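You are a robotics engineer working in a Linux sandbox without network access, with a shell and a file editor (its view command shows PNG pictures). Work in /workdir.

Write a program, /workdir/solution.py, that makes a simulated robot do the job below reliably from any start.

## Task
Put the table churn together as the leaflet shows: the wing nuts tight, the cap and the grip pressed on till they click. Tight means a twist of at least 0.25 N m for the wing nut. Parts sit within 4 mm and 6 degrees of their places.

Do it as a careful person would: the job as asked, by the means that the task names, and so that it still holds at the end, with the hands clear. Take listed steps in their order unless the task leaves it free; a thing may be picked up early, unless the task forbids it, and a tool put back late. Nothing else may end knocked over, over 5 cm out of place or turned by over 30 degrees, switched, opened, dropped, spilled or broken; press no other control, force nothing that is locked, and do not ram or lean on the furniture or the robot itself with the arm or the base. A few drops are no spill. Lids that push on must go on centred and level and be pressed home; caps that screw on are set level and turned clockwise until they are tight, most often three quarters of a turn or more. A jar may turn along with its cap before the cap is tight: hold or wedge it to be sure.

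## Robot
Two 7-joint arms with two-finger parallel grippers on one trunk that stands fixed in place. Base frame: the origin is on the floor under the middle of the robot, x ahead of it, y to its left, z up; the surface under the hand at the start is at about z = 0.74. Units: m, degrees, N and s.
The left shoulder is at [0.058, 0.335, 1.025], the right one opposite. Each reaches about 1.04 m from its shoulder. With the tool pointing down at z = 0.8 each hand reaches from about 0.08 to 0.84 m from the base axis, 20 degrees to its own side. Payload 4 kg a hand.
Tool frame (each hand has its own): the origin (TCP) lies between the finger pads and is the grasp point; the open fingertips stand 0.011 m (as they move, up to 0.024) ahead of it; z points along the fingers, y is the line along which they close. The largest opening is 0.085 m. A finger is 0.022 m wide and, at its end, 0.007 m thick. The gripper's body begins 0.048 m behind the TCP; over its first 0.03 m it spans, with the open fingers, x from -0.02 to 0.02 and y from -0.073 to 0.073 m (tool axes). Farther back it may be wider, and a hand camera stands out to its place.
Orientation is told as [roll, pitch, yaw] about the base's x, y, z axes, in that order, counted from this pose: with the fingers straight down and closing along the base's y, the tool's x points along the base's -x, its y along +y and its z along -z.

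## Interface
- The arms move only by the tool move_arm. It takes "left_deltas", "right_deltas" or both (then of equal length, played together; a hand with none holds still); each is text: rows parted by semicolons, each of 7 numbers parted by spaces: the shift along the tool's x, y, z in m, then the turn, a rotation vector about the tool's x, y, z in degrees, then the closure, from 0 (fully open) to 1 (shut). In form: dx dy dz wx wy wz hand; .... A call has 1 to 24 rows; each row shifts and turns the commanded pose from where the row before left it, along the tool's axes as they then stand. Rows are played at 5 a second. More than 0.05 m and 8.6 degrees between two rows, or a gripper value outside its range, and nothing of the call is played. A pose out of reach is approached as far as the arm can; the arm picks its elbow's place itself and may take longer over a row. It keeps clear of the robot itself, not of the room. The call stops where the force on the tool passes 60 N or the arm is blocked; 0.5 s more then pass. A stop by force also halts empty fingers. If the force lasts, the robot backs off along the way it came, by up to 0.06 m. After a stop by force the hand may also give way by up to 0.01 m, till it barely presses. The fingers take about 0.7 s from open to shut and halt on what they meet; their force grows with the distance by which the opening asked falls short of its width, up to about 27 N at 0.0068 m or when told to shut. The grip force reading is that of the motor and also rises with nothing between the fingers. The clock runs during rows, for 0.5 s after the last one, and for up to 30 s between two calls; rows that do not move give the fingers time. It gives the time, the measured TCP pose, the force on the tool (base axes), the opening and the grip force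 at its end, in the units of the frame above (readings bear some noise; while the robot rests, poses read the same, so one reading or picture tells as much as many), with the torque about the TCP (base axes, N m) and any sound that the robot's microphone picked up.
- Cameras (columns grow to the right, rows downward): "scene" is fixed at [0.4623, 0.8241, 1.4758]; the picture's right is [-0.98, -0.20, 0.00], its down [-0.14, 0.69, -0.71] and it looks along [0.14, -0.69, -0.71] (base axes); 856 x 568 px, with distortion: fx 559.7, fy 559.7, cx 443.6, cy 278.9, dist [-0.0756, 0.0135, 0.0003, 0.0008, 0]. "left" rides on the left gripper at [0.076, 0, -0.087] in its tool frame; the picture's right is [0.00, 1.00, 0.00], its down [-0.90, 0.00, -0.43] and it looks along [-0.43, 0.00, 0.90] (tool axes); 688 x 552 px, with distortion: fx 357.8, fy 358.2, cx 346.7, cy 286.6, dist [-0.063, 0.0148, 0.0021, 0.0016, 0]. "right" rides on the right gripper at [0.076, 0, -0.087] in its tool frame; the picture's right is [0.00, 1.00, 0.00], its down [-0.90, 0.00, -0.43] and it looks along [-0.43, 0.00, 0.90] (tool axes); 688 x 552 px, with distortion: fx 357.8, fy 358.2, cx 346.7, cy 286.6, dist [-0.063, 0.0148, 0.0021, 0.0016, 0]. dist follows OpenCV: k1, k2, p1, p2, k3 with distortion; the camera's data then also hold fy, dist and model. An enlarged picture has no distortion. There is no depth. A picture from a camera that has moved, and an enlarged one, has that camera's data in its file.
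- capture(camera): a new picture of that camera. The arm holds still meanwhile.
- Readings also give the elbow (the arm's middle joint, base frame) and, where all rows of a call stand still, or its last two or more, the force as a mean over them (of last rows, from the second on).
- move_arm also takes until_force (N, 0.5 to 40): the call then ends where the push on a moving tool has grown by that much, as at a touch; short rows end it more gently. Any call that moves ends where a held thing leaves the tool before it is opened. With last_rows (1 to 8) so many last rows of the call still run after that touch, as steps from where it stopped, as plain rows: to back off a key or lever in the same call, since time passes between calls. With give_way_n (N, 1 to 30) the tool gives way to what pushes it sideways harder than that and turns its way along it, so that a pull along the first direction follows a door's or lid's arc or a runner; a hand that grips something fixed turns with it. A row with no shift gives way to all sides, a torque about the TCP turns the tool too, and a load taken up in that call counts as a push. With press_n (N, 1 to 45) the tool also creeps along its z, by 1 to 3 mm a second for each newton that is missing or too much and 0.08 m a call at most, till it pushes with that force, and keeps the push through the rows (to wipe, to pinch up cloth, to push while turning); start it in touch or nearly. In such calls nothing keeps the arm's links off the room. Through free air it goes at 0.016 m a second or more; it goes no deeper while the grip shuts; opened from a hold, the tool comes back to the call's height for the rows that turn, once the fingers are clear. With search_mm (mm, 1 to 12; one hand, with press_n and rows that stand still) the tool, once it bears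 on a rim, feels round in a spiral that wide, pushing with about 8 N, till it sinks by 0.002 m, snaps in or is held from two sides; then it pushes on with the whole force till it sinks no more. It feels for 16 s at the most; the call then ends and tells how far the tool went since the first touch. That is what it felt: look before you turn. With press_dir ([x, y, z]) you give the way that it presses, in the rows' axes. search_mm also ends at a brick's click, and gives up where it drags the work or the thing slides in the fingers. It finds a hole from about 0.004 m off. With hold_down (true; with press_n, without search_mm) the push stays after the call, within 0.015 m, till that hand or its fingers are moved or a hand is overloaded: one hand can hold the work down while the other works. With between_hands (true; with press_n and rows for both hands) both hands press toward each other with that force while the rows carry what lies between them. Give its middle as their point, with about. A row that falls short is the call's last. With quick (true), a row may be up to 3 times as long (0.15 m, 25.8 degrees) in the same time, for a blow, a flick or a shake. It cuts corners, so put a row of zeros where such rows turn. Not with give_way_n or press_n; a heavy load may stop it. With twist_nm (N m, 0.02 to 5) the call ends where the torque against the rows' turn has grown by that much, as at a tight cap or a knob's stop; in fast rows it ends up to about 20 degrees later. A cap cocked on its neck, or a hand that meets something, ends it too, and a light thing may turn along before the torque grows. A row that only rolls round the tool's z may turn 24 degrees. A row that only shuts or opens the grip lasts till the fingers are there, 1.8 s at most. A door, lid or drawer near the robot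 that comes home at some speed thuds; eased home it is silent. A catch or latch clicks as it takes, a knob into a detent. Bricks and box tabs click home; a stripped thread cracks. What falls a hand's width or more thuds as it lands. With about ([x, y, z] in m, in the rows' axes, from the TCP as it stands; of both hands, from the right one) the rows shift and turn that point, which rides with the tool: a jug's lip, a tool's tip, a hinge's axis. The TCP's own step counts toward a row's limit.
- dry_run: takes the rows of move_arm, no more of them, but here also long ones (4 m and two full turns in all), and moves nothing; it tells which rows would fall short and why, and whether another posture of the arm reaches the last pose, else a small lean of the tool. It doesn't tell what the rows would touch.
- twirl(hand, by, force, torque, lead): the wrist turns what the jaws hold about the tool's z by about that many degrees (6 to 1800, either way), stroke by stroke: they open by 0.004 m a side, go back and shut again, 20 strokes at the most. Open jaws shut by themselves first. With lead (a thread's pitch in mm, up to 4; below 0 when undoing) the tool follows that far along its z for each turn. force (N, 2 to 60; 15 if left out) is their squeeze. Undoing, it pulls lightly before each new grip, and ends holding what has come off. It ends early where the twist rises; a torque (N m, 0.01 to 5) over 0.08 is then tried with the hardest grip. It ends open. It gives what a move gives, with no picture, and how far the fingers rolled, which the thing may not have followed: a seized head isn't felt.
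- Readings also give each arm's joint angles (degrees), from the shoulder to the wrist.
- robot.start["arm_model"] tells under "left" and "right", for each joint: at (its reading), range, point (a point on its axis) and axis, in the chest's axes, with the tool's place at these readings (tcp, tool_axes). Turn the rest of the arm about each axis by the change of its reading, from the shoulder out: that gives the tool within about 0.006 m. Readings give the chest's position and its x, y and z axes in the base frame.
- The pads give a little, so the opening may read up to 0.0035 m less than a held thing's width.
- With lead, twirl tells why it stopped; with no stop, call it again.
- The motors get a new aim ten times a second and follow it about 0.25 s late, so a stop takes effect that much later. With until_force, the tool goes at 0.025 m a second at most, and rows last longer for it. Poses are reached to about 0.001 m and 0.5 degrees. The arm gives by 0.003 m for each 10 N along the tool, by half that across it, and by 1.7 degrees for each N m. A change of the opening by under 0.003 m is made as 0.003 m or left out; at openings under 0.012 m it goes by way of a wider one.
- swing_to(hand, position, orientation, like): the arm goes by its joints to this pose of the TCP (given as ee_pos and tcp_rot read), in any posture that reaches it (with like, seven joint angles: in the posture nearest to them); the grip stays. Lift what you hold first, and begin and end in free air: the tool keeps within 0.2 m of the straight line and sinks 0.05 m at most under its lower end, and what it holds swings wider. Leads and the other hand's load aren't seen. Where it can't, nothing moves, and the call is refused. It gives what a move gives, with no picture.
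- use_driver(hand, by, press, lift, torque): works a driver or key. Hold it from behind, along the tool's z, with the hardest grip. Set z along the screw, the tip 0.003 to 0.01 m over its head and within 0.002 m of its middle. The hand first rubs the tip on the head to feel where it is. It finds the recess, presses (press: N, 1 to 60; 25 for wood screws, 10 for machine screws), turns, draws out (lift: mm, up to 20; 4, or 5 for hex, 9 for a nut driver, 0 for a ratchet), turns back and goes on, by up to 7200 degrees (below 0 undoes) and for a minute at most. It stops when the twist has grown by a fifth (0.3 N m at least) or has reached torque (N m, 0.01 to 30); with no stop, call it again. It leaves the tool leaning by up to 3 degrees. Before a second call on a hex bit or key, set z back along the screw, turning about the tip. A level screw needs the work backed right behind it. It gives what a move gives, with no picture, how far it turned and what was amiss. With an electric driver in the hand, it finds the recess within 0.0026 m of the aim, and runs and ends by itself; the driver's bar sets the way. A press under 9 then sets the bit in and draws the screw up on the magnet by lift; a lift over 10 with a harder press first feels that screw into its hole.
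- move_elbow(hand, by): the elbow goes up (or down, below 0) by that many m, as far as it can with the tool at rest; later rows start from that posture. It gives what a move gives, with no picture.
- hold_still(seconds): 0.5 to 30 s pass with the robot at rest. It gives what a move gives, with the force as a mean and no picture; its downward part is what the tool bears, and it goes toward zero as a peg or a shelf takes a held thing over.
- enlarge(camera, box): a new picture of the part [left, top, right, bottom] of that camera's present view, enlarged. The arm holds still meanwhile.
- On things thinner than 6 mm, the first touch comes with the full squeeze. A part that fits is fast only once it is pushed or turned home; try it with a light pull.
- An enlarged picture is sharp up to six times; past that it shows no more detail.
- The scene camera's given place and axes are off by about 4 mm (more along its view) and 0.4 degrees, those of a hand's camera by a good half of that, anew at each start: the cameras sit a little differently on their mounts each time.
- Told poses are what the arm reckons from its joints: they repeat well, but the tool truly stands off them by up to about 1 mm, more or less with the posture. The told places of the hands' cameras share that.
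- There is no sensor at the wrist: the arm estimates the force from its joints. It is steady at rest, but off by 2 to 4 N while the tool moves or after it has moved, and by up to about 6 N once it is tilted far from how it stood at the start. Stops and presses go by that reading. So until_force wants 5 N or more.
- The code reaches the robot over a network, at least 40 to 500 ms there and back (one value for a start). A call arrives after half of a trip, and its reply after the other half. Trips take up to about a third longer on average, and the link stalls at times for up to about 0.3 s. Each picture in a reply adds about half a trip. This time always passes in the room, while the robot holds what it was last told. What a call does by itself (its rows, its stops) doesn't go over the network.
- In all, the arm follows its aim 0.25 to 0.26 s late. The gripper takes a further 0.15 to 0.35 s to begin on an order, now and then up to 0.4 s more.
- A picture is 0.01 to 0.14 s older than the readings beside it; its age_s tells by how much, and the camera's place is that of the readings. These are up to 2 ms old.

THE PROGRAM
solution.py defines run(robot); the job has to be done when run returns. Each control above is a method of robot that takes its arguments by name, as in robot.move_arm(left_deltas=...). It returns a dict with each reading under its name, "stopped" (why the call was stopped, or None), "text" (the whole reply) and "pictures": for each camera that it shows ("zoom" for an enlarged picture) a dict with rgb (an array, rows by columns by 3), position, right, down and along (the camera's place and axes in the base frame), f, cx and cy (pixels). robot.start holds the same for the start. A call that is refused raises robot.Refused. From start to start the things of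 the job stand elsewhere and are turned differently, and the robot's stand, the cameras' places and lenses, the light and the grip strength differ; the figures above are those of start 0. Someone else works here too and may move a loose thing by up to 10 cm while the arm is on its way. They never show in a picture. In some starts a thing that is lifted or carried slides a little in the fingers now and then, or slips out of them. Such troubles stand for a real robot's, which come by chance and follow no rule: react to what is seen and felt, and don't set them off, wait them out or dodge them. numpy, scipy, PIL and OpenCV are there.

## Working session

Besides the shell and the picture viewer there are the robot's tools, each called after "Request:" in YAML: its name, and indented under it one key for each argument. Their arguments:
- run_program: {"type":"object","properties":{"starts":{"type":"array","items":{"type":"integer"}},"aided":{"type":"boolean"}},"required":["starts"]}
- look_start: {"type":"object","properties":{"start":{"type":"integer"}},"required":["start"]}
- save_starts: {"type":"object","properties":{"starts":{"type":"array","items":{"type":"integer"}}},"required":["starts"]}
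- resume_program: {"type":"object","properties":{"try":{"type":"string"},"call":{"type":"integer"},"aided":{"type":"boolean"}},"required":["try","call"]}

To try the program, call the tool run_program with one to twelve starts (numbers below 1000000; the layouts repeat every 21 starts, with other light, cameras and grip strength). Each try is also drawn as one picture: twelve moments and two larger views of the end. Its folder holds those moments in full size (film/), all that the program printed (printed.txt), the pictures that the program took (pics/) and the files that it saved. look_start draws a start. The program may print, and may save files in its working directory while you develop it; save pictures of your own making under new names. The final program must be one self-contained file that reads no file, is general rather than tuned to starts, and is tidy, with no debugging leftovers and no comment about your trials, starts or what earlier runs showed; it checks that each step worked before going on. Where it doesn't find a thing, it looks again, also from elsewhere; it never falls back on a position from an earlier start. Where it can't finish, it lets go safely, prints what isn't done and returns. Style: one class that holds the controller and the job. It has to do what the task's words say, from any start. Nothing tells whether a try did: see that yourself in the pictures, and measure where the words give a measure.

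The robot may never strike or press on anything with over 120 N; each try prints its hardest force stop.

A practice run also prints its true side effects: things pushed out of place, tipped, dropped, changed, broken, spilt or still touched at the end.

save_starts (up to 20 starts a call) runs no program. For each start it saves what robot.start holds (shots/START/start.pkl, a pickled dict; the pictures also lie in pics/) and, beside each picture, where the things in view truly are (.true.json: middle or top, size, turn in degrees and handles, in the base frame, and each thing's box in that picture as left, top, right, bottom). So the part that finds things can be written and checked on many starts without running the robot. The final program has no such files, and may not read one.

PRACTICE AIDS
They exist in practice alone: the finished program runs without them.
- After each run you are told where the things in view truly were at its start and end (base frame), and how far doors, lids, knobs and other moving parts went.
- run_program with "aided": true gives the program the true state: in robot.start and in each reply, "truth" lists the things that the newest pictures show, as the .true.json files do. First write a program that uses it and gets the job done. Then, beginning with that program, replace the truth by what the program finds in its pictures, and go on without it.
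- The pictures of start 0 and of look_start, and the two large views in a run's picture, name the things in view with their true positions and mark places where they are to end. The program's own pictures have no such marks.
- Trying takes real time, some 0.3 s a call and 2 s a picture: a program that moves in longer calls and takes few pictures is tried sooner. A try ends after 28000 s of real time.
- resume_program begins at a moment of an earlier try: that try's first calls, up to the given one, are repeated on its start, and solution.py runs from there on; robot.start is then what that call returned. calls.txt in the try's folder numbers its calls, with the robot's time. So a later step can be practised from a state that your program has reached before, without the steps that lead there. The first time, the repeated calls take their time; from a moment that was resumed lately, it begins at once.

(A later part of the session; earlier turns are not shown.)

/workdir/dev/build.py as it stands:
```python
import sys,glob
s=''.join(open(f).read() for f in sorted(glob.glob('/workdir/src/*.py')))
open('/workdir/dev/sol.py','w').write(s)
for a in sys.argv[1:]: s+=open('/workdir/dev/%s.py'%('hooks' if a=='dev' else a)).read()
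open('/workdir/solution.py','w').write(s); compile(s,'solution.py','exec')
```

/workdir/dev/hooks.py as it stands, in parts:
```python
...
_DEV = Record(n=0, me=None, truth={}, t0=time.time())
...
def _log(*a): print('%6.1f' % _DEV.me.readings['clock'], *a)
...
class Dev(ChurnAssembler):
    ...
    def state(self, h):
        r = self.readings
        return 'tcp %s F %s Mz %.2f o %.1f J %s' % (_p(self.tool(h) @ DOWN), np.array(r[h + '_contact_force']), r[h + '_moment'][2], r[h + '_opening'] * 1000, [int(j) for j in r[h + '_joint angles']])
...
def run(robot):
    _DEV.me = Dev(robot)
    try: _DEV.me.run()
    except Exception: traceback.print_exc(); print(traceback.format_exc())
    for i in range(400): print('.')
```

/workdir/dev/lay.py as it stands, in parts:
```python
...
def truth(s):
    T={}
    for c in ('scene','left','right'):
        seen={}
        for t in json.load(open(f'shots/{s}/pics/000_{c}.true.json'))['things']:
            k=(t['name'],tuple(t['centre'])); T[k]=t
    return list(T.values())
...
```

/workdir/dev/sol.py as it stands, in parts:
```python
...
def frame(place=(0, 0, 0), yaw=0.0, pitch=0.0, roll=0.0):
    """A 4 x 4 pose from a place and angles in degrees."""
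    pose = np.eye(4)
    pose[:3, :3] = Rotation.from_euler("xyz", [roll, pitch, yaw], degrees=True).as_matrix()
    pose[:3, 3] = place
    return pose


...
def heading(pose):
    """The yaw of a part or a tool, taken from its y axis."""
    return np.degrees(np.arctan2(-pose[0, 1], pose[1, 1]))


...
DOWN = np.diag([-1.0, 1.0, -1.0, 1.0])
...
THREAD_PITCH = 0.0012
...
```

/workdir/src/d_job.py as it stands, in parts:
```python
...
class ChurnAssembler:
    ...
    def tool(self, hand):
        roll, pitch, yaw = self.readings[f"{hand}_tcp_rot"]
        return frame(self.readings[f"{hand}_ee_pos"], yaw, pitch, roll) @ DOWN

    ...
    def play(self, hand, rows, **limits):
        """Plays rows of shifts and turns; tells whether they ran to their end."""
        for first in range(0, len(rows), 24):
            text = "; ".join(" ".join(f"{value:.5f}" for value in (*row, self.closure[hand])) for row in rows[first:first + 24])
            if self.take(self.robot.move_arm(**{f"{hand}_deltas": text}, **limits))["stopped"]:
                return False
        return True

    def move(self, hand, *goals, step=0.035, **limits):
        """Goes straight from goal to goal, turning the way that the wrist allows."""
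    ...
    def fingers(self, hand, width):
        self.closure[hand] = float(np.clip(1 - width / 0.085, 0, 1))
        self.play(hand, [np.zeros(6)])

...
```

```bash
cd /workdir; sed -i "s/    for i in range(400): print('.')/    print('-' * 2500)/" dev/hooks.py
cat > dev/lg.sh <<'EOF'
#!/bin/bash
# lg.sh run [from] [to] : terse log
awk -v a=${2:-0} -v b=${3:-99999} '{ if ($1+0==$1) t=$1+0; if (t>=a && t<=b && $0!="." && $0 !~ /^-----/) print }' /workdir/runs/$1/printed.txt | sed -e 's/STOP stopped in row \([0-9]*\) (\([a-z]*\) hand): the force on the tool changed.*/touch \1/' -e 's/  */ /g' -e 's/\[ /[/g' | cut -c1-${W:-150}
EOF
chmod +x dev/lg.sh; for s in 0 1 4 8; do echo "--- $s"; dev/lg.sh 020_start$s | grep -E 'Trouble|SLIP|===  *fit|REACH|=== fit' | uniq | cut -c1-110| head -30; done; dev/lg.sh 020_start0 250 400 | grep -v search | head -60
```

```text
--- 0
 81.6 === fit can real 71 cpu 9
 125.3 === fit dasher real 116 cpu 14
 168.9 === fit lid real 160 cpu 20
 212.3 === fit bridge real 202 cpu 23
 250.0 === fit first nut real 247 cpu 29
Trouble: the first nut does not sit on its place
Trouble: the first nut is nowhere to be seen
--- 1
 79.9 === fit can real 69 cpu 8
 121.4 === fit dasher real 111 cpu 13
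 158.3 === fit lid real 147 cpu 17
Trouble: the lid is no longer where it was
 210.9 === fit bridge real 202 cpu 22
 243.7 === fit first nut real 240 cpu 26
 416.7 REACH right hand out of reach, approached as far as the arm can: row 8 (row 8: joint 7 at its end (1 is
 427.4 REACH right hand out of reach, approached as far as the arm can: row 1 (row 1: joint 7 at its end (1 is
 433.3 REACH right hand out of reach, approached as far as the arm can: row 1 (row 1: joint 7 at its end (1 is
 439.1 REACH right hand out of reach, approached as far as the arm can: row 1 (row 1: joint 7 at its end (1 is
 444.5 REACH right hand out of reach, approached as far as the arm can: row 1 (row 1: joint 7 at its end (1 is
 450.6 REACH right hand out of reach, approached as far as the arm can: row 1 (row 1: joint 7 at its end (1 is
 457.0 REACH right hand out of reach, approached as far as the arm can: row 1 (row 1: joint 7 at its end (1 is
 462.4 REACH right hand out of reach, approached as far as the arm can: row 1 (row 1: joint 7 at its end (1 is
 468.2 REACH right hand out of reach, approached as far as the arm can: row 1 (row 1: joint 7 at its end (1 is
Trouble: the first nut did not get tight
Trouble: the first nut is nowhere to be seen
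--- 4
 58.3 === fit can real 52 cpu 7
 102.2 === fit dasher real 98 cpu 12
 139.8 === fit lid real 136 cpu 17
 180.6 === fit bridge real 178 cpu 20
 217.6 === fit first nut real 228 cpu 28
 383.4 === fit second nut real 492 cpu 31
 567.0 === fit crank real 793 cpu 34
 585.0 SLIP crank since shut 1.3 tcp [464.8 -379.4 874.7] y-127.5 l0.2 F [1. -0.2 2.1] Mz -0.03 o 0.0 J [-36, 
Trouble: the right arm stopped: stopped in row 4 (right hand): the held thing left the tool; the commanded pos
 626.6 === fit cap real 853 cpu 37
 664.2 === fit grip real 911 cpu 39
--- 8
 81.9 === fit can real 70 cpu 10
 125.8 === fit dasher real 114 cpu 14
 166.9 === fit lid real 153 cpu 18
 208.7 === fit bridge real 194 cpu 21
 244.4 === fit first nut real 234 cpu 28
 426.9 === fit second nut real 488 cpu 32
Trouble: the second nut did not get tight
Trouble: the second nut is nowhere to be seen
 250.0 fit#41 v45 tub 0.90 [522.5 81.1 740. ] y106.3 l0.0 moved [-0.1 -0.2 -0.3] [-0. -0. -0.3]
 250.0 fit#42 v46 bridge 0.97 [521.9 81. 881.5] y-73.5 l0.5 moved [-0.7 -0.1 -0.5] [-0. -0.5 0.3]
 250.0 TRUE churn tub [0.522, 0.081, 0.825] 106.0 0 [0.74, 0.91]
 250.0 TRUE red bridge [0.521, 0.081, 0.889] -74.0 0 [0.882, 0.896]
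 250.0 === fit first nut real 247 cpu 29
 254.6 fit#43 v48 nut 0.91 [704.8 -146.6 744.1] y173.6 l0.0 moved [0.1 0.4 1.1] [0. 0. 0.1]
 261.4 fit#44 v49 nut 0.82 [704.1 -146.3 744.7] y173.5 l0.0 moved [-0.7 0.2 0.6] [0. -0. -0.1]
 268.6 lower from [0.2 -0.1 36.4] to [-0.4 0.7 0.5] tcp [703.7 -145.6 772.1] y-6.3 l0.4 F [-0.3 -0.9 -1. ] Mz 0.06 o 36.3 J [2, 71, -43, 46, 42, 74, 1
 269.8 shut tcp [704.1 -146.1 772.3] y-6.3 l0.3 F [1.2 0.2 0. ] Mz 0.05 o 18.0 J [2, 70, -43, 47, 42, 73, 139]
 273.9 fit#45 v50 nut 0.73 [514.1 132.2 930.9] y166.4 l1.3 moved [-0.5 0.5 0.9] [0.4 1. 0.2]
 273.9 fit#46 v51 tub 0.77 [522.7 81.2 740. ] y106.1 l0.0 moved [0.1 -0.2 -0.1] [-0. 0. -0.1]
 273.9 fit#47 v52 stud 0.98 [496. 170.4 740.8] y107.5 l0.2 moved [-0.3 -0.1 0.8] [-0. 0.2 1.4]
 277.0 fit#48 v53 nut 0.80 [496.5 170.6 933.6] y165.9 l1.0 moved [0. -0.1 0.4] [0.1 -0.9 -0. ]
 281.3 touch 5
 283.0 touch 3
 284.1 touch 3
 285.2 lower from [0.1 -0.1 23. ] to [0.5 -0. 9.7] tcp [496.4 170.1 931.7] y-13.7 l0.6 F [-0.3 -0.2 -0.1] Mz 0.03 o 18.0 J [37, 60, -44, 37, 37, 90, 1
 289.5 play tcp [495.5 170.9 930.8] y166.5 l0.5 F [-3.2 0. 0.8] Mz 0.07 o 18.0 J [62, 59, 48, 39, -40, 91, -47]
 301.1 play tcp [495.9 170.8 930.8] y166.1 l0.1 F [-1.9 1.7 -1.4] Mz 0.13 o 18.0 J [60, 58, 41, 38, -34, 90, -50]
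 313.1 play tcp [495.2 170.9 930. ] y166.1 l0.1 F [-4.2 -0.2 -1.5] Mz 0.02 o 18.0 J [60, 58, 41, 38, -34, 90, -50]
 323.7 play tcp [495.5 170.8 929.2] y165.8 l0.2 F [-3.6 0.4 0.1] Mz -0.03 o 18.0 J [59, 58, 38, 38, -31, 89, -51]
 335.8 play tcp [495.6 170.7 928.5] y165.9 l0.1 F [-0.8 1.9 1.2] Mz -0.06 o 18.0 J [61, 59, 44, 38, -37, 91, -49]
 347.8 play tcp [495.3 171.6 928.3] y166.5 l0.3 F [-3. 0.2 1.8] Mz 0.09 o 18.0 J [61, 59, 45, 38, -37, 91, -48]
 359.1 play tcp [495.9 171. 927.6] y165.8 l0.3 F [-2.4 1.7 -0.3] Mz 0.08 o 18.0 J [61, 59, 46, 39, -38, 91, -48]
 371.3 play tcp [495.4 170.9 927.2] y166.1 l0.4 F [-4.4 1.3 -0.3] Mz 0.05 o 18.0 J [61, 59, 44, 39, -37, 90, -48]
 381.8 play tcp [495.8 170.9 926.7] y166.0 l0.5 F [-3.2 0.1 1.7] Mz 0.03 o 17.6 J [60, 59, 44, 38, -37, 91, -49]
 393.2 play tcp [496.3 171.8 924.9] y165.9 l0.5 F [-2.8 3. -1.3] Mz 0.02 o 17.6 J [61, 59, 45, 39, -38, 90, -48]
```

```bash
cd /workdir; W=175 dev/lg.sh 020_start0 393 450 | grep -v search | head -24; echo; W=175 dev/lg.sh 020_start1 270 420 | grep -v search | cut -c1-130 | head -40; echo; W=130 dev/lg.sh 020_start8 390 600 | grep -v search | head -60
```

```text
 393.2 play tcp [496.3 171.8 924.9] y165.9 l0.5 F [-2.8 3. -1.3] Mz 0.02 o 17.6 J [61, 59, 45, 39, -38, 90, -48]
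 403.9 play tcp [497.2 171.2 925.3] y166.3 l0.3 F [0.6 2.7 0.9] Mz -0.02 o 17.2 J [61, 59, 43, 39, -36, 89, -48]
 414.5 play tcp [496.5 171. 924.1] y166.2 l0.4 F [-1.5 1.9 1.8] Mz 0.00 o 17.2 J [61, 59, 44, 39, -37, 89, -48]
 421.4 STOP stopped in row 5 (right hand): the torque grew by the amount asked; the commanded pose is now the measured one
 423.0 play tcp [497.4 169.6 924.9] y-65.9 l0.3 F [0.3 -1. -1.7] Mz -0.09 o 18.0 J [47, 56, -4, 37, 3, 86, 64]
 424.0 play tcp [497.1 170. 925.1] y-69.8 l0.1 F [1. -1.3 -0.7] Mz 0.23 o 18.0 J [47, 56, -4, 37, 3, 86, 60]
 425.0 play tcp [498.9 169.4 925.1] y-74.3 l0.4 F [5.2 -0.1 -1.1] Mz 0.64 o 18.5 J [47, 56, -3, 37, 2, 86, 56]
 430.2 fit#49 v54 tub 0.72 [521.1 79.3 740.2] y106.6 l0.0 moved [-1.5 1.7 -0.6] [-0. -0. 0.5]
 430.2 fit#50 v55 nut 0.76 [499.8 169.7 896.8] y138.5 l0.6 moved [5.2 1.4 0.6] [-0.5 -0.4 -28.1]
Trouble: the first nut does not sit on its place
 434.8 fit#51 v57 nut 0.24 [870.8 95.7 743.7] y48.2 l0.0 moved [-0.1 0.1 0.7] [-0. -0. -0.3]
 437.9 fit#52 v59 nut 0.21 [865.9 63.9 742.9] y156.6 l0.0 moved [1.2 -0.2 -0.1] [0. 0. 7.8]
 448.3 fit#53 v64 nut 0.32 [878.7 99.2 743.6] y49.1 l0.0 moved [1.9 2.2 0.5] [0. -0. -0.1]

 270.7 touch 3
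 271.9 touch 3
 273.0 lower from [0.5 0.4 22.9] to [0.4 -0. 9.8] tcp [606.1 60.4 930.4] y-21.5 l0.2 F [-0.9 -0.4 -1. ] Mz 0.13 o 18.0 J [27, 61, 
 276.6 play tcp [604.2 61.5 929.6] y158.2 l0.1 F [-4.1 -1.8 0.8] Mz 0.08 o 18.0 J [45, 59, 38, 35, -32, 91, -46]
 287.4 play tcp [606.1 62.1 928.2] y158.4 l0.1 F [-3.9 0.7 0.3] Mz 0.07 o 18.0 J [45, 60, 41, 34, -35, 92, -45]
 300.9 play tcp [609.4 58.3 928.6] y158.6 l0.5 F [3.7 0.6 0.5] Mz 0.12 o 18.0 J [45, 59, 39, 35, -33, 91, -45]
 312.7 play tcp [607.9 56.8 926.5] y157.9 l0.2 F [2.9 -3.2 0.3] Mz -0.05 o 17.5 J [45, 60, 40, 35, -33, 91, -45]
 325.1 play tcp [606.4 61.6 927.3] y158.1 l0.3 F [5.6 -2.8 -1.3] Mz 0.05 o 17.3 J [46, 60, 42, 35, -35, 91, -45]
 336.1 play tcp [605.2 60.2 926.3] y158.7 l0.3 F [2.4 -3.1 0.9] Mz 0.08 o 17.3 J [45, 60, 38, 34, -32, 91, -45]
 346.4 play tcp [603.8 61.6 926.2] y158.4 l0.1 F [-5.4 -1.6 0.7] Mz 0.00 o 17.3 J [45, 59, 37, 35, -32, 91, -46]
 358.0 play tcp [606.4 61.8 925.2] y158.5 l0.3 F [-2.8 0.6 -0.1] Mz 0.01 o 17.3 J [46, 60, 42, 35, -36, 91, -44]
 370.3 play tcp [609.7 57.1 926.2] y158.8 l0.7 F [6.7 -5.1 2.3] Mz 0.04 o 17.3 J [45, 59, 38, 35, -32, 90, -45]
 383.5 play tcp [605.6 61.8 923.1] y158.0 l0.5 F [5.3 -3.4 -0.4] Mz 0.01 o 17.5 J [46, 60, 43, 36, -37, 91, -44]
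 394.5 play tcp [600.4 65.1 923.1] y158.5 l1.0 F [-4.4 -0.2 0.7] Mz 0.05 o 17.5 J [46, 60, 41, 35, -35, 92, -45]
 402.9 STOP stopped in row 4 (right hand): the torque grew by the amount asked; the commanded pose is now the measured one
 404.5 play tcp [607.3 55.7 924.3] y-68.8 l0.6 F [0.8 -0.4 -1.4] Mz 0.02 o 17.5 J [33, 58, -7, 33, 6, 88, 73]
 405.5 play tcp [606.8 55.5 924.3] y-73.7 l0.6 F [-0.4 -2. -0.4] Mz 0.07 o 17.5 J [33, 58, -6, 34, 6, 88, 69]
 406.4 play tcp [606.1 55.6 924.3] y-78.8 l0.8 F [-4.5 -3.5 -0.5] Mz 0.08 o 17.5 J [33, 58, -5, 34, 5, 88, 64]
 407.4 play tcp [605.7 55.6 924.3] y-83.4 l1.1 F [-3.4 -2.3 0.9] Mz 0.04 o 17.5 J [34, 58, -5, 33, 4, 88, 59]
 408.3 play tcp [605.1 55.4 924.3] y-88.5 l0.9 F [-3.9 -2.8 1.3] Mz 0.11 o 17.5 J [34, 58, -4, 34, 4, 88, 54]
 409.3 play tcp [604.5 55.5 924.3] y-93.5 l0.9 F [-5.1 -3.9 2.1] Mz 0.05 o 17.5 J [34, 58, -3, 34, 3, 88, 50]
 410.2 play tcp [604. 55.5 924.1] y-98.5 l1.2 F [-6.2 -2.5 1. ] Mz 0.03 o 17.5 J [34, 58, -2, 33, 3, 88, 45]
 411.2 play tcp [603.6 55.7 924. ] y-103.5 l0.8 F [-6.8 -2.2 1.9] Mz -0.01 o 17.5 J [34, 58, -2, 34, 2, 88, 40]
 412.1 play tcp [602.9 56.1 924.2] y-108.7 l1.2 F [-8. -3.3 0. ] Mz 0.04 o 17.5 J [35, 58, -1, 33, 1, 88, 35]
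 413.1 play tcp [603.1 56.1 924.1] y-113.5 l0.9 F [-6.5 -1.7 1. ] Mz 0.06 o 17.5 J [35, 58, 0, 34, 0, 88, 30]
 414.2 play tcp [603. 56.4 924.1] y-118.4 l1.2 F [-6.9 -1.3 0.6] Mz 0.00 o 17.5 J [35, 58, 0, 33, 0, 89, 26]
 416.7 REACH right hand out of reach, approached as far as the arm can: row 8 (row 8: joint 7 at its end (1 is at the shoulder); s

 399.2 play tcp [497.1 163.5 923.9] y165.6 l0.2 F [-1.1 -1.2 1.5] Mz -0.04 o 18.1 J [60, 58, 42, 41, -35, 89, -48]
 410.2 play tcp [496.8 163.2 923.9] y165.9 l0.2 F [-1.1 -3.5 1.3] Mz 0.00 o 18.1 J [60, 57, 41, 41, -34, 88, -48]
 417.3 STOP stopped in row 3 (right hand): the torque grew by the amount asked; the commanded pose is now the measured one
 418.6 play tcp [497.2 163.1 924.5] y-43.2 l0.2 F [1. -2.1 -0.2] Mz -0.15 o 17.8 J [40, 57, -28, 39, 23, 86, 79]
 419.5 play tcp [497. 163.3 924.5] y-47.5 l0.2 F [0.5 -1.8 -1.4] Mz 0.17 o 18.1 J [40, 57, -27, 39, 23, 86, 75]
 420.5 play tcp [497.2 163. 924.5] y-52.7 l0.2 F [-0.4 -1.7 -0.6] Mz 0.20 o 18.1 J [40, 57, -26, 39, 22, 86, 70]
 421.4 play tcp [497.2 163.1 924.5] y-57.4 l0.3 F [-1.4 -2.2 2.2] Mz 0.28 o 18.1 J [40, 57, -26, 39, 21, 86, 65]
 422.4 play tcp [497.1 163.1 924.5] y-62.4 l0.3 F [-0.2 -0.8 -0.8] Mz 0.45 o 18.1 J [40, 57, -25, 39, 20, 86, 61]
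 426.9 fit#49 v54 tub 0.80 [545.7 84.7 740.3] y120.8 l0.0 moved [1. 0.3 -0.3] [0. -0. 0.1]
 426.9 fit#50 v55 nut 0.78 [498.1 164.1 896.7] y148.6 l0.6 moved [-0.1 -0.4 0.4] [-0.4 -0.4 -17.2]
 426.9 TRUE churn tub [0.545, 0.084, 0.825] 121.0 0 [0.74, 0.91]
 426.9 TRUE wing nut0.8 [0.618, -0.171, 0.754] -17.0 0 [0.744, 0.764]
 426.9 TRUE wing nut0.9 [0.497, 0.163, 0.906] 149.0 0 [0.896, 0.916]
 426.9 === fit second nut real 488 cpu 32
 431.4 fit#51 v57 nut 0.90 [619. -169.4 744.3] y162.8 l0.0 moved [-0.4 0.2 1.4] [0. 0. 0.]
 436.4 fit#52 v58 nut 0.86 [618.6 -169.6 744.6] y162.7 l0.0 moved [-0.3 -0.2 0.3] [0. -0. -0.1]
 443.0 lower from [-0.3 0.5 37. ] to [-0.1 -0.1 -0.2] tcp [618.5 -169.7 771.3] y-17.4 l0.2 F [0. -0.4 0.9] Mz 0.12 o 35.9 J [0, 57
 444.4 shut tcp [618.8 -168.6 771.6] y-17.4 l0.2 F [-0.4 -2.6 -0.1] Mz 0.06 o 18.1 J [0, 57, -31, 75, 31, 55, 125]
 447.4 fit#53 v59 nut 0.81 [599.4 -37.2 932.2] y151.2 l0.5 moved [-0.6 1.4 1. ] [-0.3 -0. -0.2]
 447.4 fit#54 v60 tub 0.81 [545.9 84.4 740.4] y121.1 l0.0 moved [-0.4 0.1 0.1] [-0. -0. 0.3]
 447.4 fit#55 v61 stud 0.97 [594.5 5. 740.1] y122.5 l0.1 moved [0.4 0.1 -0.3] [0.1 -0.1 1.4]
 449.3 fit#56 v62 nut 0.76 [593.9 4.5 932.1] y151.2 l0.3 moved [0.1 -0.2 -0.2] [-0.2 0.1 0. ]
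 453.4 touch 5
 454.9 touch 3
 456.0 touch 3
 457.1 lower from [0.6 0.5 22.7] to [-0.1 -0.4 9.9] tcp [593.2 3.8 930.6] y-29.2 l0.2 F [-0.3 -0.5 1.4] Mz 0.01 o 18.1 J [20, 53, 
 460.5 play tcp [592.5 4.3 930.4] y150.6 l0.1 F [-3. -2.3 2.3] Mz 0.01 o 18.1 J [50, 55, 50, 52, -39, 86, -41]
 471.0 play tcp [593. 5.5 928.3] y150.1 l0.2 F [-1.3 0.9 2.2] Mz -0.06 o 18.1 J [45, 52, 34, 51, -26, 82, -48]
 481.7 play tcp [594.5 2.5 929.2] y150.3 l0.2 F [3.1 -3.7 1.8] Mz -0.02 o 18.1 J [49, 54, 47, 52, -36, 85, -43]
 491.9 play tcp [594.4 3. 928.9] y150.1 l0.0 F [2.9 -3.2 0.8] Mz 0.08 o 18.1 J [52, 57, 58, 52, -45, 88, -39]
 502.0 play tcp [594.5 1.2 926.3] y150.3 l0.2 F [1. -7.5 -0.6] Mz 0.16 o 18.1 J [54, 59, 66, 53, -52, 91, -36]
 512.8 play tcp [591.7 6.9 926.2] y150.6 l0.1 F [0.1 -3.3 -1.3] Mz 0.03 o 18.1 J [53, 59, 64, 52, -50, 91, -37]
 523.0 play tcp [591.2 8.4 927.1] y150.8 l0.6 F [-2.1 2.2 1.5] Mz 0.15 o 17.8 J [45, 51, 35, 52, -27, 82, -47]
 533.6 play tcp [595.7 0.4 925.5] y150.4 l0.3 F [0.7 1.4 3.1] Mz -0.07 o 17.8 J [44, 52, 34, 52, -26, 82, -47]
 544.1 play tcp [597.8 -0.9 925.8] y149.9 l0.6 F [2.5 -6.8 -1. ] Mz 0.04 o 17.8 J [53, 58, 62, 53, -49, 89, -37]
 554.7 play tcp [592.1 4.4 923.9] y150.6 l0.2 F [0.8 -5.6 -2.1] Mz -0.01 o 17.8 J [53, 58, 62, 53, -48, 89, -37]
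Trouble: the second nut did not get tight
 582.1 fit#57 v69 nut 0.29 [791.8 110. 744.1] y49.6 l0.0 moved [-0.2 -0. 1. ] [0. 0. -0.1]
 585.2 fit#58 v71 nut 0.18 [473.6 132.4 742.2] y61.7 l0.0 moved [1.7 6.9 -0.8] [0. 0. -0.6]
 595.1 fit#59 v74 nut 0.39 [745.9 -31.5 743.1] y9.8 l0.0 moved [0.7 0.6 0.1] [-0. -0. -2.]
```

```bash
cd /workdir; W=125 dev/lg.sh 020_start4 340 706 | grep -v -E 'search|TRUE churn' | grep -v ' tub 0' | awk '!/play/ || NR%1==0' | head -120
```

```text
 346.6 play tcp [355.6 1.5 923.9] y158.2 l0.2 F [-3.6 3.8 2.3] Mz 0.01 o 17.6 J [67, 26, 27, 98, -14, 58, -56]
 358.5 play tcp [355.7 1.1 922.7] y158.3 l0.4 F [-3.5 0.9 3.8] Mz -0.02 o 17.6 J [83, 32, 53, 99, -28, 62, -42]
 368.4 play tcp [357.8 0.2 923.2] y157.6 l0.2 F [3.8 0. 2.2] Mz -0.03 o 17.6 J [65, 26, 25, 98, -13, 57, -57]
 375.0 STOP stopped in row 4 (right hand): the torque grew by the amount asked; the commanded pose is now the measured one
 376.4 play tcp [355.9 2.3 923.2] y-61.8 l0.3 F [0.8 0.4 2.2] Mz -0.24 o 18.0 J [14, 35, -52, 96, 31, 63, 41]
 377.3 play tcp [356. 2.2 923.2] y-65.9 l0.3 F [0.5 0.4 2.7] Mz 0.16 o 18.0 J [15, 35, -51, 96, 30, 63, 38]
 378.2 play tcp [357.2 3.4 923.5] y-70.6 l0.4 F [2.5 0.5 1.9] Mz 0.61 o 18.4 J [16, 34, -50, 96, 29, 62, 34]
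 383.4 fit#47 v52 nut 0.73 [359.2 2.8 896.8] y141.2 l0.5 moved [-0. 0.2 0.6] [-0.4 -0.3 -18.9]
 383.4 TRUE wing nut0.8 [0.636, -0.463, 0.754] -7.0 0 [0.744, 0.764]
 383.4 TRUE wing nut0.9 [0.358, 0.003, 0.906] -39.0 0 [0.896, 0.916]
 383.4 === fit second nut real 492 cpu 31
 388.9 fit#48 v54 nut 0.87 [638. -462.9 744.3] y172.8 l0.0 moved [0.1 0.2 1.3] [-0. -0. 0.6]
 397.4 fit#49 v55 nut 0.86 [637.1 -463. 744.5] y172.9 l0.0 moved [-0.9 -0.2 0.2] [-0. -0. 0.1]
 401.4 lower from [0.2 0. 36.7] to [-0.1 -0.6 -0.6] tcp [637. -463.6 770.7] y172.8 l0.4 F [0.1 -0.7 2.3] Mz -0.07 o 36.0 J [-
 402.8 shut tcp [637. -463.6 770.5] y172.8 l0.4 F [0.1 -0.6 2.2] Mz -0.08 o 18.0 J [-23, 56, -21, 71, 21, 55, -8]
 409.6 fit#50 v56 nut 0.85 [481.3 -183. 931.3] y-34.9 l0.4 moved [-2.8 0.7 0.2] [-0.3 0.2 -0.1]
 409.6 fit#52 v58 stud 0.98 [479.5 -139.2 740.5] y129.7 l0.1 moved [0. -0. 0.2] [0.1 -0.1 -0.4]
 412.0 fit#53 v59 nut 0.76 [478.4 -139.4 934.3] y-34.6 l0.5 moved [0. -0.1 0.2] [-0. -0.1 0. ]
 416.0 touch 5
 417.5 touch 2
 418.5 touch 2
 419.5 lower from [-0.1 -0.2 23.6] to [0.3 -0.4 9.4] tcp [477. -138.6 930.1] y-34.8 l0.4 F [0.5 0.7 3.1] Mz -0.09 o 18.0 J [-
 423.4 play tcp [478.3 -139.8 929.4] y144.5 l0.2 F [3.1 -3.8 2.6] Mz -0.02 o 18.0 J [59, 34, 55, 95, -30, 66, -31]
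 434.7 play tcp [479.8 -140.8 928.7] y144.6 l0.4 F [3.6 -5.2 1. ] Mz 0.07 o 18.0 J [59, 34, 55, 95, -30, 65, -31]
 441.8 STOP stopped in row 6 (right hand): the torque grew by the amount asked; the commanded pose is now the measured one
 444.8 play tcp [475.4 -137.5 927.3] y-112.2 l0.3 F [-1.8 1.2 1.7] Mz 0.04 o 18.0 J [0, 32, -39, 93, 22, 62, 22]
 445.8 play tcp [475.9 -137.7 927.3] y-117.0 l0.4 F [-0.1 0.4 2.4] Mz 0.06 o 18.0 J [0, 32, -38, 93, 22, 62, 18]
 446.7 play tcp [476.5 -137.9 927.4] y-121.8 l0.3 F [1. -0.5 1.7] Mz 0.07 o 18.0 J [0, 32, -37, 93, 21, 62, 14]
 447.6 play tcp [477. -138.3 927.4] y-127.1 l0.2 F [3.7 0.6 1.4] Mz -0.01 o 18.0 J [1, 31, -35, 93, 20, 61, 10]
 448.6 play tcp [477.4 -138.5 927.2] y-132.1 l0.5 F [2.6 -2. 2.8] Mz -0.05 o 18.0 J [2, 31, -34, 92, 19, 62, 5]
 449.5 play tcp [477.8 -139. 927.2] y-137.1 l0.4 F [3.3 -1.7 1.2] Mz -0.10 o 18.0 J [3, 31, -32, 93, 18, 61, 1]
 450.5 play tcp [478. -139.7 927.2] y-141.8 l0.2 F [4.8 -4. 1.9] Mz 0.02 o 18.0 J [3, 30, -31, 93, 18, 61, -2]
 451.4 play tcp [478.1 -140.1 927.1] y-146.9 l0.4 F [4.5 -4.7 1.4] Mz -0.05 o 18.0 J [4, 30, -30, 93, 17, 61, -6]
 452.4 play tcp [478.3 -140.5 927.1] y-152.0 l0.7 F [5.2 -3.8 2.8] Mz -0.06 o 18.0 J [5, 30, -28, 93, 16, 61, -11]
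 453.3 play tcp [478.7 -141. 927.2] y-157.0 l0.3 F [4.6 -3.9 2.9] Mz -0.14 o 18.0 J [6, 30, -27, 93, 15, 60, -15]
 454.2 play tcp [477.8 -140.2 927.4] y-162.3 l0.5 F [2.9 -4.6 2.1] Mz 0.04 o 18.0 J [7, 29, -25, 93, 14, 60, -19]
 466.0 play tcp [472.7 -132.1 927.8] y145.6 l1.0 F [-3.2 3.8 2. ] Mz -0.09 o 17.6 J [50, 29, 38, 95, -21, 62, -39]
 477.3 play tcp [479. -139.5 927. ] y144.8 l0.1 F [-1.6 6. 1.2] Mz -0.03 o 17.6 J [45, 28, 30, 95, -16, 60, -44]
 489.3 play tcp [478.9 -145.5 925.5] y145.1 l0.9 F [2.7 -4.6 3.3] Mz -0.02 o 17.6 J [58, 34, 54, 96, -29, 65, -31]
 501.1 play tcp [479.1 -138. 924.4] y145.3 l0.2 F [2.6 -5.7 2.6] Mz -0.06 o 17.6 J [58, 34, 53, 95, -30, 65, -31]
 511.6 play tcp [475.1 -137.9 924.9] y145.5 l0.3 F [2.6 -0.6 2.9] Mz 0.12 o 17.6 J [43, 28, 28, 95, -15, 60, -45]
 521.9 play tcp [474.5 -136.3 924.3] y145.1 l0.2 F [-3.3 -1.5 6.7] Mz -0.05 o 17.6 J [34, 27, 14, 95, -7, 58, -52]
 531.8 play tcp [475.6 -135.1 923.5] y144.8 l0.4 F [-5.3 7.8 2.7] Mz 0.03 o 17.6 J [43, 28, 28, 95, -15, 59, -45]
 542.5 play tcp [476.3 -138.4 923.9] y144.8 l0.1 F [-3.2 5.4 4.5] Mz 0.01 o 17.3 J [41, 28, 24, 95, -13, 59, -47]
 552.5 play tcp [478. -140.8 921.7] y144.8 l0.4 F [-1.5 4.2 3.7] Mz 0.14 o 17.3 J [57, 34, 51, 96, -29, 64, -32]
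 558.9 STOP stopped in row 4 (right hand): the torque grew by the amount asked; the commanded pose is now the measured one
 560.3 play tcp [477.2 -137.4 923.5] y-76.0 l0.4 F [-0.6 -0.3 1.2] Mz 0.05 o 17.6 J [-8, 38, -54, 93, 33, 66, 49]
 561.2 play tcp [477.6 -137.8 923.4] y-79.9 l0.6 F [-2.9 -2.6 0.2] Mz 0.17 o 18.0 J [-8, 38, -53, 92, 32, 66, 46]
 562.2 play tcp [477.8 -138.2 923.2] y-84.9 l0.5 F [1.1 -1.6 1.3] Mz 0.68 o 18.4 J [-7, 37, -52, 93, 31, 65, 42]
 567.0 fit#55 v61 nut 0.71 [479.5 -141.8 896.8] y-58.1 l0.4 moved [0.4 0.3 0.6] [-0.3 -0.3 -20.5]
 567.0 TRUE wing nut0.8 [0.636, -0.463, 0.754] -7.0 0 [0.744, 0.764]
 567.0 TRUE wing nut0.9 [0.478, -0.142, 0.906] 122.0 0 [0.896, 0.916]
 567.0 === fit crank real 793 cpu 34
 570.8 fit#56 v63 crank 0.86 [465.9 -378.6 744.1] y52.5 l0.0 moved [0.1 0.3 1.4] [-0. -0. 0.1]
 577.3 fit#57 v64 crank 0.92 [465.2 -379.3 744. ] y52.5 l0.0 moved [-0.7 -0.7 -0.1] [0. -0. 0.]
 582.4 lower from [0. -0.1 62.4] to [-0.7 -0.4 -0.3] tcp [464.5 -379.7 769.9] y-127.5 l0.1 F [0.4 2. 3.4] Mz 0.10 o 46.4 J [-
 583.7 shut tcp [464.6 -379.8 770.2] y-127.5 l0.1 F [0.5 2. 3.4] Mz 0.10 o 28.1 J [-29, 43, -32, 113, 40, 35, 22]
 583.7 STOP stopped in row 4 (right hand): the held thing left the tool; the commanded pose is now the measured one
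 585.0 SLIP crank since shut 1.3 tcp [464.8 -379.4 874.7] y-127.5 l0.2 F [1. -0.2 2.1] Mz -0.03 o 0.0 J [-36, 32, -42, 107, 2
 585.0 TRUE black crank [0.479, -0.361, 0.766] 53.0 0
Trouble: the right arm stopped: stopped in row 4 (right hand): the held thing left the tool; the commanded pose is now the me
 586.4 shut tcp [464.9 -379.4 874.7] y-127.5 l0.1 F [1.1 0.3 2.3] Mz -0.08 o 0.0 J [-36, 32, -42, 107, 28, 50, 32]
 592.9 fit#58 v66 crank 0.85 [464.8 -382.4 744. ] y53.3 l0.0 moved [0.2 0.2 1.2] [-0. -0. 0.]
 599.3 fit#59 v67 crank 0.90 [464.3 -382.5 744.3] y53.3 l0.0 moved [-0.5 -0.1 0.3] [0. -0. 0.]
 605.8 lower from [0.2 -0.2 62.4] to [-0.4 0.5 -0.6] tcp [463.9 -382. 769.9] y-126.6 l0.2 F [1.1 1.2 2.1] Mz 0.18 o 46.1 J [-
 607.6 shut tcp [463.9 -382.2 770.2] y-126.7 l0.1 F [1.3 2.3 1.4] Mz -0.07 o 28.1 J [-29, 43, -31, 113, 39, 35, 24]
 611.8 fit#60 v68 crank 0.78 [413.3 -111.1 933.4] y128.4 l0.3 moved [-1.6 0.8 0. ] [0. -0. -0.9]
 611.8 fit#62 v70 shaft end 0.46 [424.4 -69. 756.7] y38.0 l0.2 moved [-0.1 0. -0.5] [0. -0.2 -0.1]
 613.8 fit#63 v71 crank 0.79 [423.5 -68.3 933.2] y128.4 l0.1 moved [0. -0.1 -0.2] [0.1 0.1 0. ]
 617.7 touch 9
 621.0 lower from [0.8 0.2 35. ] to [0.5 0.1 2.9] tcp [422.8 -67.7 922. ] y-53.0 l0.2 F [0.1 -0.1 10.2] Mz 0.09 o 28.1 J [0, 
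 626.6 fit#65 v73 crank 0.90 [424.2 -68.4 895.8] y127.8 l0.1 moved [0.5 0.4 -0.2] [0. -0.1 -0.3]
 626.6 TRUE black crank [0.407, -0.047, 0.918] 128.0 0 [0.896, 0.941]
 626.6 === fit cap real 853 cpu 37
 631.0 fit#66 v75 cap 0.81 [554. -395.4 744. ] y0.7 l0.0 moved [0.3 0.2 1.1] [0. -0. 0.9]
 636.0 fit#67 v76 cap 0.88 [553.8 -395.7 743.6] y-1.2 l0.0 moved [-0.2 -0.4 -0.5] [-0. -0. -1.9]
 642.2 lower from [-0.5 -0.3 31.8] to [0.1 0.2 0.5] tcp [553.9 -395.5 771.7] y-61.1 l0.1 F [0.2 0.6 1.6] Mz 0.05 o 40.3 J [-3
 643.5 shut tcp [553.9 -395.5 771.7] y-61.1 l0.1 F [0.3 0.5 1.7] Mz 0.06 o 21.6 J [-36, 57, -52, 94, 53, 56, 84]
 647.5 fit#68 v77 cap 0.64 [434.4 -111. 952.4] y38.3 l0.6 moved [-1.3 0.4 1. ] [0.1 -0.4 -0.2]
 647.5 fit#70 v79 shaft end 0.83 [425.2 -68.2 756.9] y43.3 l0.2 moved [0.5 0.7 0.2] [-0. -0. 5.4]
 649.5 fit#71 v80 cap 0.65 [424.5 -68.4 952.9] y37.8 l0.5 moved [0.2 -0. 0. ] [-0. 0.2 -0.1]
 652.5 touch 6
 655.3 lower from [0.3 -0.2 21. ] to [0.1 0.1 3.1] tcp [423.7 -67.8 939.9] y-22.5 l0.1 F [-0.8 1.8 7.4] Mz -0.03 o 21.6 J [-3
 656.2 play tcp [423.8 -67.4 939.8] y-22.5 l0.1 F [-0.8 0.2 11.5] Mz -0.04 o 21.6 J [-3, 42, -68, 93, 41, 72, 84]
 657.1 play tcp [423.9 -67.6 939.9] y-22.5 l0.1 F [-1.7 0.3 15.3] Mz -0.04 o 21.6 J [-3, 42, -68, 93, 41, 72, 84]
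 657.1 HEARD snap
 658.1 play tcp [423.6 -67.6 938.9] y-22.5 l0.1 F [-2. -0.8 18.2] Mz -0.03 o 21.6 J [-3, 42, -68, 93, 41, 72, 84]
 664.2 fit#73 v82 cap 0.86 [423.7 -67.6 911.7] y26.2 l0.3 moved [-0.7 0. 0.7] [-0. -0.3 -11.6]
 664.2 TRUE shaft cap [0.422, -0.068, 0.92] -131.0 0 [0.911, 0.928]
 664.2 === fit grip real 911 cpu 39
 669.1 fit#74 v84 grip 0.77 [556.8 -438.2 743. ] y6.4 l0.0 moved [0.7 0.1 0.3] [0. -0. -0.9]
 673.8 fit#75 v85 grip 0.82 [556.7 -438.1 742.9] y11.4 l0.0 moved [-0.1 0. -0.1] [-0. -0. 5.]
 681.1 lower from [-0.1 0.7 46.1] to [-0.8 -0.5 -0.3] tcp [555.9 -438.6 786.1] y-18.9 l0.1 F [-1. 4.5 3. ] Mz -0.01 o 43.2 J 
 682.5 shut tcp [555.9 -438.6 786.2] y-18.9 l0.1 F [-1.1 4.4 3.1] Mz -0.01 o 24.8 J [-45, 62, -63, 91, 60, 65, 127]
 687.2 fit#76 v86 grip 0.77 [401. -66.5 953.2] y8.0 l0.4 moved [-0.3 0.2 -0.7] [0.1 -0.4 -0.2]
 687.2 fit#78 v88 crank 0.83 [424.4 -68.1 895.9] y127.8 l0.0 moved [-0. 0.4 0.1] [-0. 0. 0.2]
 689.5 fit#79 v89 grip 0.76 [391.2 -24.5 953.2] y7.9 l0.4 moved [0.1 0.2 -0.1] [0.1 -0.2 0.1]
 690.7 touch 9
 693.2 touch 2
 694.2 touch 2
 695.3 lower from [-0.3 -0.3 39.1] to [0.5 0.2 4.1] tcp [390.9 -24.8 954.7] y-22.2 l0.7 F [1. 1.1 4. ] Mz 0.13 o 24.8 J [3, 4
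 696.2 play tcp [390.9 -24.7 954.6] y-22.2 l0.6 F [0.8 0.6 7.4] Mz 0.13 o 24.8 J [3, 40, -67, 91, 38, 73, 81]
 697.1 play tcp [390.9 -24.5 954.5] y-22.2 l0.6 F [0.4 -0.2 11.5] Mz 0.13 o 24.8 J [3, 40, -67, 91, 38, 73, 81]
 698.1 play tcp [391. -24.1 954.2] y-22.2 l0.5 F [0.1 -1. 15.4] Mz 0.13 o 24.8 J [3, 40, -67, 91, 38, 73, 80]
 699.0 play tcp [391.3 -24. 953. ] y-22.3 l0.5 F [-0.4 -1.2 17.7] Mz 0.16 o 24.8 J [3, 40, -66, 92, 38, 73, 80]
 699.0 HEARD snap
 700.0 play tcp [391. -24. 951.7] y-22.3 l0.4 F [0. -0.9 18.2] Mz 0.08 o 24.8 J [3, 40, -66, 92, 38, 73, 80]
 705.9 fit#81 v91 grip 0.86 [390.6 -23.7 912. ] y11.0 l0.6 moved [0. 1.1 1.4] [-0.2 -0.6 3.2]
 705.9 TRUE wooden grip [0.389, -0.024, 0.934] -110.0 0 [0.911, 0.957]
 705.9 === square_crank real 971 cpu 42
```

```bash
cd /workdir; awk '$2>415 && $2<436' runs/020_start4/calls.txt | tr '\n' ';'
cat > dev/x1.py <<'EOF'

def run(robot):
    me = _DEV.me = Dev(robot); hand='right'; me.closure[hand]=1.0
    def st(tag):
        t=[v for k,v in _DEV.truth.items() if 'nut0.9' in k]
        _log(tag, me.state(hand), [x['centre'] for x in t if x['centre'][1]<-0.05][-1:])
    start=me.tool(hand); st('start')
    for stroke in range(1,7):
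        for half in range(2):
            me.play(hand,[np.array([0,0,THREAD_PITCH/360,0,0,1])*15]*6); st('turn')
        me.fingers(hand,0.05); st('open')
        if stroke>3:
            now=me.tool(hand)
            me.move(hand, frame((*start[:2, 3], start[2, 3] - stroke * THREAD_PITCH / 2), heading(now)) @ DOWN); st('corr')
        me.play(hand,[(0,0,0,0,0,-22.5)]*8); st('back')
        me.fingers(hand,0)
    print('-'*2500)
EOF
python3 dev/build.py dev x1
```

```text
257 416.0 s move_arm;258 417.5 s move_arm;259 418.5 s move_arm;260 419.5 s move_arm;261 423.4 s move_arm;262 425.6 s move_arm;263 426.5 s move_arm;264 429.4 s move_arm;265 431.3 s move_arm;266 434.7 s move_arm;
```

Request:
resume_program:
  try: "020_start4"
  call: 260
  aided: true

```text
start 4: the program ran to its end; ended at 481 s after 33 calls; force stops 0; side effects: churn nut1 is still touched; picture: runs/021_start4/film.png
truly, at the start (base frame, m): churn tub middle [0.42, -0.063, 0.825], turned -45.0 degrees; cream can middle [0.614, 0.262, 0.796], turned -87.0 degrees; dasher middle [0.544, 0.163, 0.826], turned -67.0 degrees; can lid middle [0.482, 0.28, 0.757], turned -172.0 degrees; red bridge middle [0.594, -0.308, 0.751], turned -17.0 degrees; black crank middle [0.48, -0.358, 0.766], turned 53.0 degrees; wing nut middle [0.655, -0.4, 0.754], turned -37.0 degrees; wing nut middle [0.636, -0.463, 0.754], turned -7.0 degrees; shaft cap middle [0.552, -0.395, 0.752], turned -171.0 degrees; wooden grip middle [0.555, -0.438, 0.767], turned -107.0 degrees; crank tray middle [0.574, -0.375, 0.747], turned -107.0 degrees; cream can tray middle [0.547, 0.213, 0.747], turned -87.0 degrees
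truly, at the end (base frame, m): churn tub middle [0.413, -0.063, 0.825], turned -51.0 degrees; cream can middle [0.413, -0.063, 0.806], turned -141.0 degrees; dasher middle [0.414, -0.063, 0.84], turned -51.0 degrees; can lid middle [0.413, -0.063, 0.864], turned -162.0 degrees; red bridge middle [0.413, -0.062, 0.889], turned -51.0 degrees; black crank middle [0.48, -0.358, 0.766], turned 53.0 degrees; wing nut middle [0.354, 0.01, 0.906], turned -40.0 degrees; wing nut middle [0.472, -0.135, 0.91], turned 167.0 degrees; shaft cap middle [0.552, -0.395, 0.752], turned -171.0 degrees; wooden grip middle [0.555, -0.438, 0.767], turned -107.0 degrees; crank tray middle [0.574, -0.375, 0.747], turned -107.0 degrees; cream can tray middle [0.546, 0.214, 0.747], turned -87.0 degrees; leaflet middle [0.896, -0.078, 0.873], turned -94.0 degrees
-----------------------------------------------------------------------------------------------------------------------------------------------------------------------------------------------------------------------------------------------------------------------------------------------------------------------------------------------------------------------------------------------------------------------------------------------------------------------------------------------------------------------------------------------------------------------------------------------------------------------------------------------------------------------------------------------------------------------------------------------------------------------------------------------------------------------------------------------------------------------------------------------------------------------------------------------------------------------------------------------------------------------------------------------------------------------------------------------------------------------------------------------------------------------------------------------------------------------------------------------------------------------------------------------------------------------------------------------------------------------------------------------------------------------------------------------------------------------------------------------------------------------------------------------------------------------------------------------------------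----------------------------------------------------------------------------------------------------------------------------------------------------------------------------------------------------------------------------------------------------------------------------------------------------------------------------------------------------------------------------------------------------------------------------------------------------------------------------------------------------------------------------------------------------------------------------------------------------------------------------------------------------------------------------------------------------------------------------------------------------------------------------------------------------------------------------------------------------------------------------------------------------------------------------------------------------------------------------------------
```

```bash
cd /workdir; r=$(ls -t runs | head -1); W=170 dev/lg.sh $r
```

```text
 419.5 start tcp [477.2 -138.8 930. ] y-34.8 l0.4 F [0.5 0.7 3.1] Mz -0.09 o 18.0 J [-11, 42, -63, 92, 39, 70, 86] []
 421.2 turn tcp [478.4 -138.5 929.7] y-125.5 l0.1 F [1. -1.7 2.9] Mz 0.01 o 18.0 J [29, 26, 6, 94, -3, 59, 33] [[0.478, -0.139, 0.913]]
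 423.1 turn tcp [478.6 -140. 929.3] y144.6 l0.1 F [1.3 -2.8 2.9] Mz 0.04 o 18.0 J [59, 34, 55, 95, -30, 66, -31] [[0.478, -0.139, 0.913]]
 424.8 open tcp [478.6 -140. 929.4] y144.4 l0.2 F [0.3 0.7 2.3] Mz -0.03 o 50.0 J [59, 34, 55, 95, -30, 66, -31] [[0.478, -0.139, 0.913]]
 427.8 back tcp [477.4 -138.4 928.5] y-35.1 l0.2 F [-0.4 -0.2 2.7] Mz -0.10 o 50.0 J [-16, 54, -82, 92, 54, 82, 73] [[0.478, -0.139, 0.913]]
 429.8 shut tcp [477.1 -138.7 928.4] y-35.1 l0.3 F [-1.2 -1.6 3.2] Mz -0.17 o 18.0 J [-16, 54, -82, 92, 54, 82, 73]
 431.5 turn tcp [478.7 -138.3 928.4] y-125.7 l0.2 F [3.4 0.8 2.6] Mz 0.03 o 18.0 J [13, 28, -15, 93, 8, 59, 22] [[0.478, -0.139, 0.913]]
 433.2 turn tcp [479. -139.8 928. ] y144.4 l0.4 F [3.5 -1.7 0.7] Mz 0.01 o 18.0 J [59, 34, 55, 95, -30, 65, -31] [[0.478, -0.139, 0.912]]
 435.0 open tcp [479.3 -139.7 928. ] y144.2 l0.5 F [1.9 1.6 0.8] Mz -0.13 o 50.0 J [59, 34, 55, 95, -30, 65, -31] [[0.478, -0.139, 0.912]]
 437.9 back tcp [477.3 -138.3 927.4] y-35.1 l0.2 F [0.4 1.3 3.2] Mz -0.03 o 50.0 J [-16, 54, -82, 92, 54, 82, 73] [[0.478, -0.139, 0.912]]
 439.5 shut tcp [477.2 -138.1 927.3] y-35.1 l0.3 F [0.8 1. 3.3] Mz 0.00 o 18.0 J [-16, 54, -81, 92, 54, 82, 73]
 441.2 turn tcp [478.7 -138.3 927.1] y-125.1 l0.2 F [2.5 1.6 0.5] Mz -0.22 o 18.0 J [13, 28, -15, 93, 8, 59, 22] [[0.478, -0.139, 0.912]]
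 443.0 turn tcp [478.7 -140.6 926.8] y144.6 l0.2 F [1.5 -2.1 2.7] Mz -0.10 o 18.0 J [59, 34, 55, 95, -30, 65, -31] [[0.477, -0.14, 0.912]]
 444.3 open tcp [476.8 -137.9 926.4] y145.0 l0.2 F [0.9 1.4 3. ] Mz -0.02 o 50.0 J [59, 34, 55, 95, -30, 65, -31] [[0.477, -0.14, 0.912]]
 447.2 back tcp [477.1 -138.4 926.6] y-35.1 l0.2 F [1.1 -0.7 1.9] Mz -0.16 o 50.0 J [-16, 54, -82, 92, 54, 82, 73] [[0.477, -0.14, 0.912]]
 449.0 shut tcp [476.6 -138.5 926.6] y-35.2 l0.4 F [-0.6 -2.2 2.1] Mz 0.04 o 18.0 J [-16, 54, -81, 92, 54, 82, 73]
 450.8 turn tcp [478.7 -138.1 926.1] y-125.4 l0.1 F [2.8 0.2 3.3] Mz -0.08 o 18.0 J [13, 28, -15, 93, 8, 59, 22] [[0.478, -0.139, 0.911]]
 452.5 turn tcp [479.2 -140.3 925.9] y144.4 l0.4 F [2.4 -1.1 3. ] Mz -0.17 o 18.0 J [59, 35, 55, 96, -31, 65, -31] [[0.478, -0.139, 0.911]]
 454.5 open tcp [479.2 -140.3 925.9] y144.4 l0.4 F [0.2 2.4 2.7] Mz 0.01 o 50.0 J [59, 34, 55, 96, -31, 65, -31] [[0.478, -0.139, 0.911]]
 455.4 corr tcp [475. -136.7 927.3] y144.8 l0.7 F [1.2 0.4 1.2] Mz -0.10 o 50.0 J [59, 35, 55, 95, -31, 66, -31] [[0.478, -0.139, 0.911]]
 458.2 back tcp [474.8 -136.7 927.6] y-35.0 l0.2 F [-0.4 0.4 1.7] Mz -0.10 o 50.0 J [-16, 54, -82, 92, 54, 82, 73] [[0.478, -0.139, 0.911]]
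 459.7 shut tcp [475. -136.8 927. ] y-35.0 l0.6 F [-2. -0.5 2.9] Mz -0.11 o 18.0 J [-15, 54, -81, 92, 53, 82, 73]
 461.5 turn tcp [478.4 -138.1 926.6] y-125.4 l0.3 F [2.7 -2. 1.1] Mz 0.00 o 18.0 J [14, 28, -14, 93, 7, 59, 23] [[0.476, -0.141, 0.911]]
 463.2 turn tcp [478.3 -140.6 927.4] y144.5 l0.4 F [4.3 -4.8 0.6] Mz -0.15 o 18.0 J [59, 34, 55, 95, -31, 65, -31] [[0.475, -0.138, 0.911]]
 465.0 open tcp [478.6 -140.4 927.5] y144.3 l0.5 F [0.9 0.7 0.3] Mz -0.05 o 50.0 J [59, 34, 55, 95, -30, 65, -31] [[0.476, -0.139, 0.91]]
 465.9 corr tcp [473.2 -135.2 924.9] y144.8 l0.9 F [1.1 -0.2 0.7] Mz -0.02 o 50.0 J [59, 35, 55, 95, -31, 66, -31] [[0.476, -0.139, 0.91]]
 468.8 back tcp [473.6 -135.1 925.3] y-35.1 l1.0 F [1.5 0. 1.6] Mz 0.03 o 50.0 J [-16, 54, -82, 92, 53, 82, 73] [[0.476, -0.139, 0.91]]
 470.3 shut tcp [473.1 -135.9 925.1] y-35.1 l1.0 F [0.1 -2. 2. ] Mz -0.03 o 18.0 J [-16, 54, -82, 92, 53, 82, 73]
 472.1 turn tcp [476.6 -137.1 924.6] y-125.4 l0.6 F [2.9 -1.7 3.7] Mz -0.08 o 18.0 J [14, 28, -15, 93, 7, 59, 22] [[0.473, -0.141, 0.91]]
 473.8 turn tcp [475.5 -137.6 924.2] y144.5 l0.6 F [1.2 -2.5 2.5] Mz 0.07 o 18.0 J [59, 35, 55, 96, -31, 66, -30] [[0.472, -0.135, 0.91]]
 475.2 open tcp [473.9 -135.1 924.4] y145.0 l0.9 F [0.4 0.5 1.9] Mz -0.08 o 49.7 J [59, 35, 55, 95, -31, 66, -30] [[0.472, -0.135, 0.91]]
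 476.1 corr tcp [476.4 -138.9 926.3] y145.0 l0.2 F [0.1 1.4 1.1] Mz -0.07 o 50.0 J [59, 35, 55, 95, -31, 66, -30] [[0.472, -0.135, 0.91]]
 479.1 back tcp [476.5 -139.2 925.6] y-34.9 l0.1 F [0.7 -1. 3.3] Mz -0.20 o 49.7 J [-16, 54, -81, 93, 54, 81, 74] [[0.472, -0.135, 0.91]]
 480.7 shut tcp [476.8 -138.5 925.8] y-34.8 l0.1 F [2.2 -1.2 3.4] Mz 0.01 o 17.6 J [-16, 54, -81, 93, 54, 81, 74]
```

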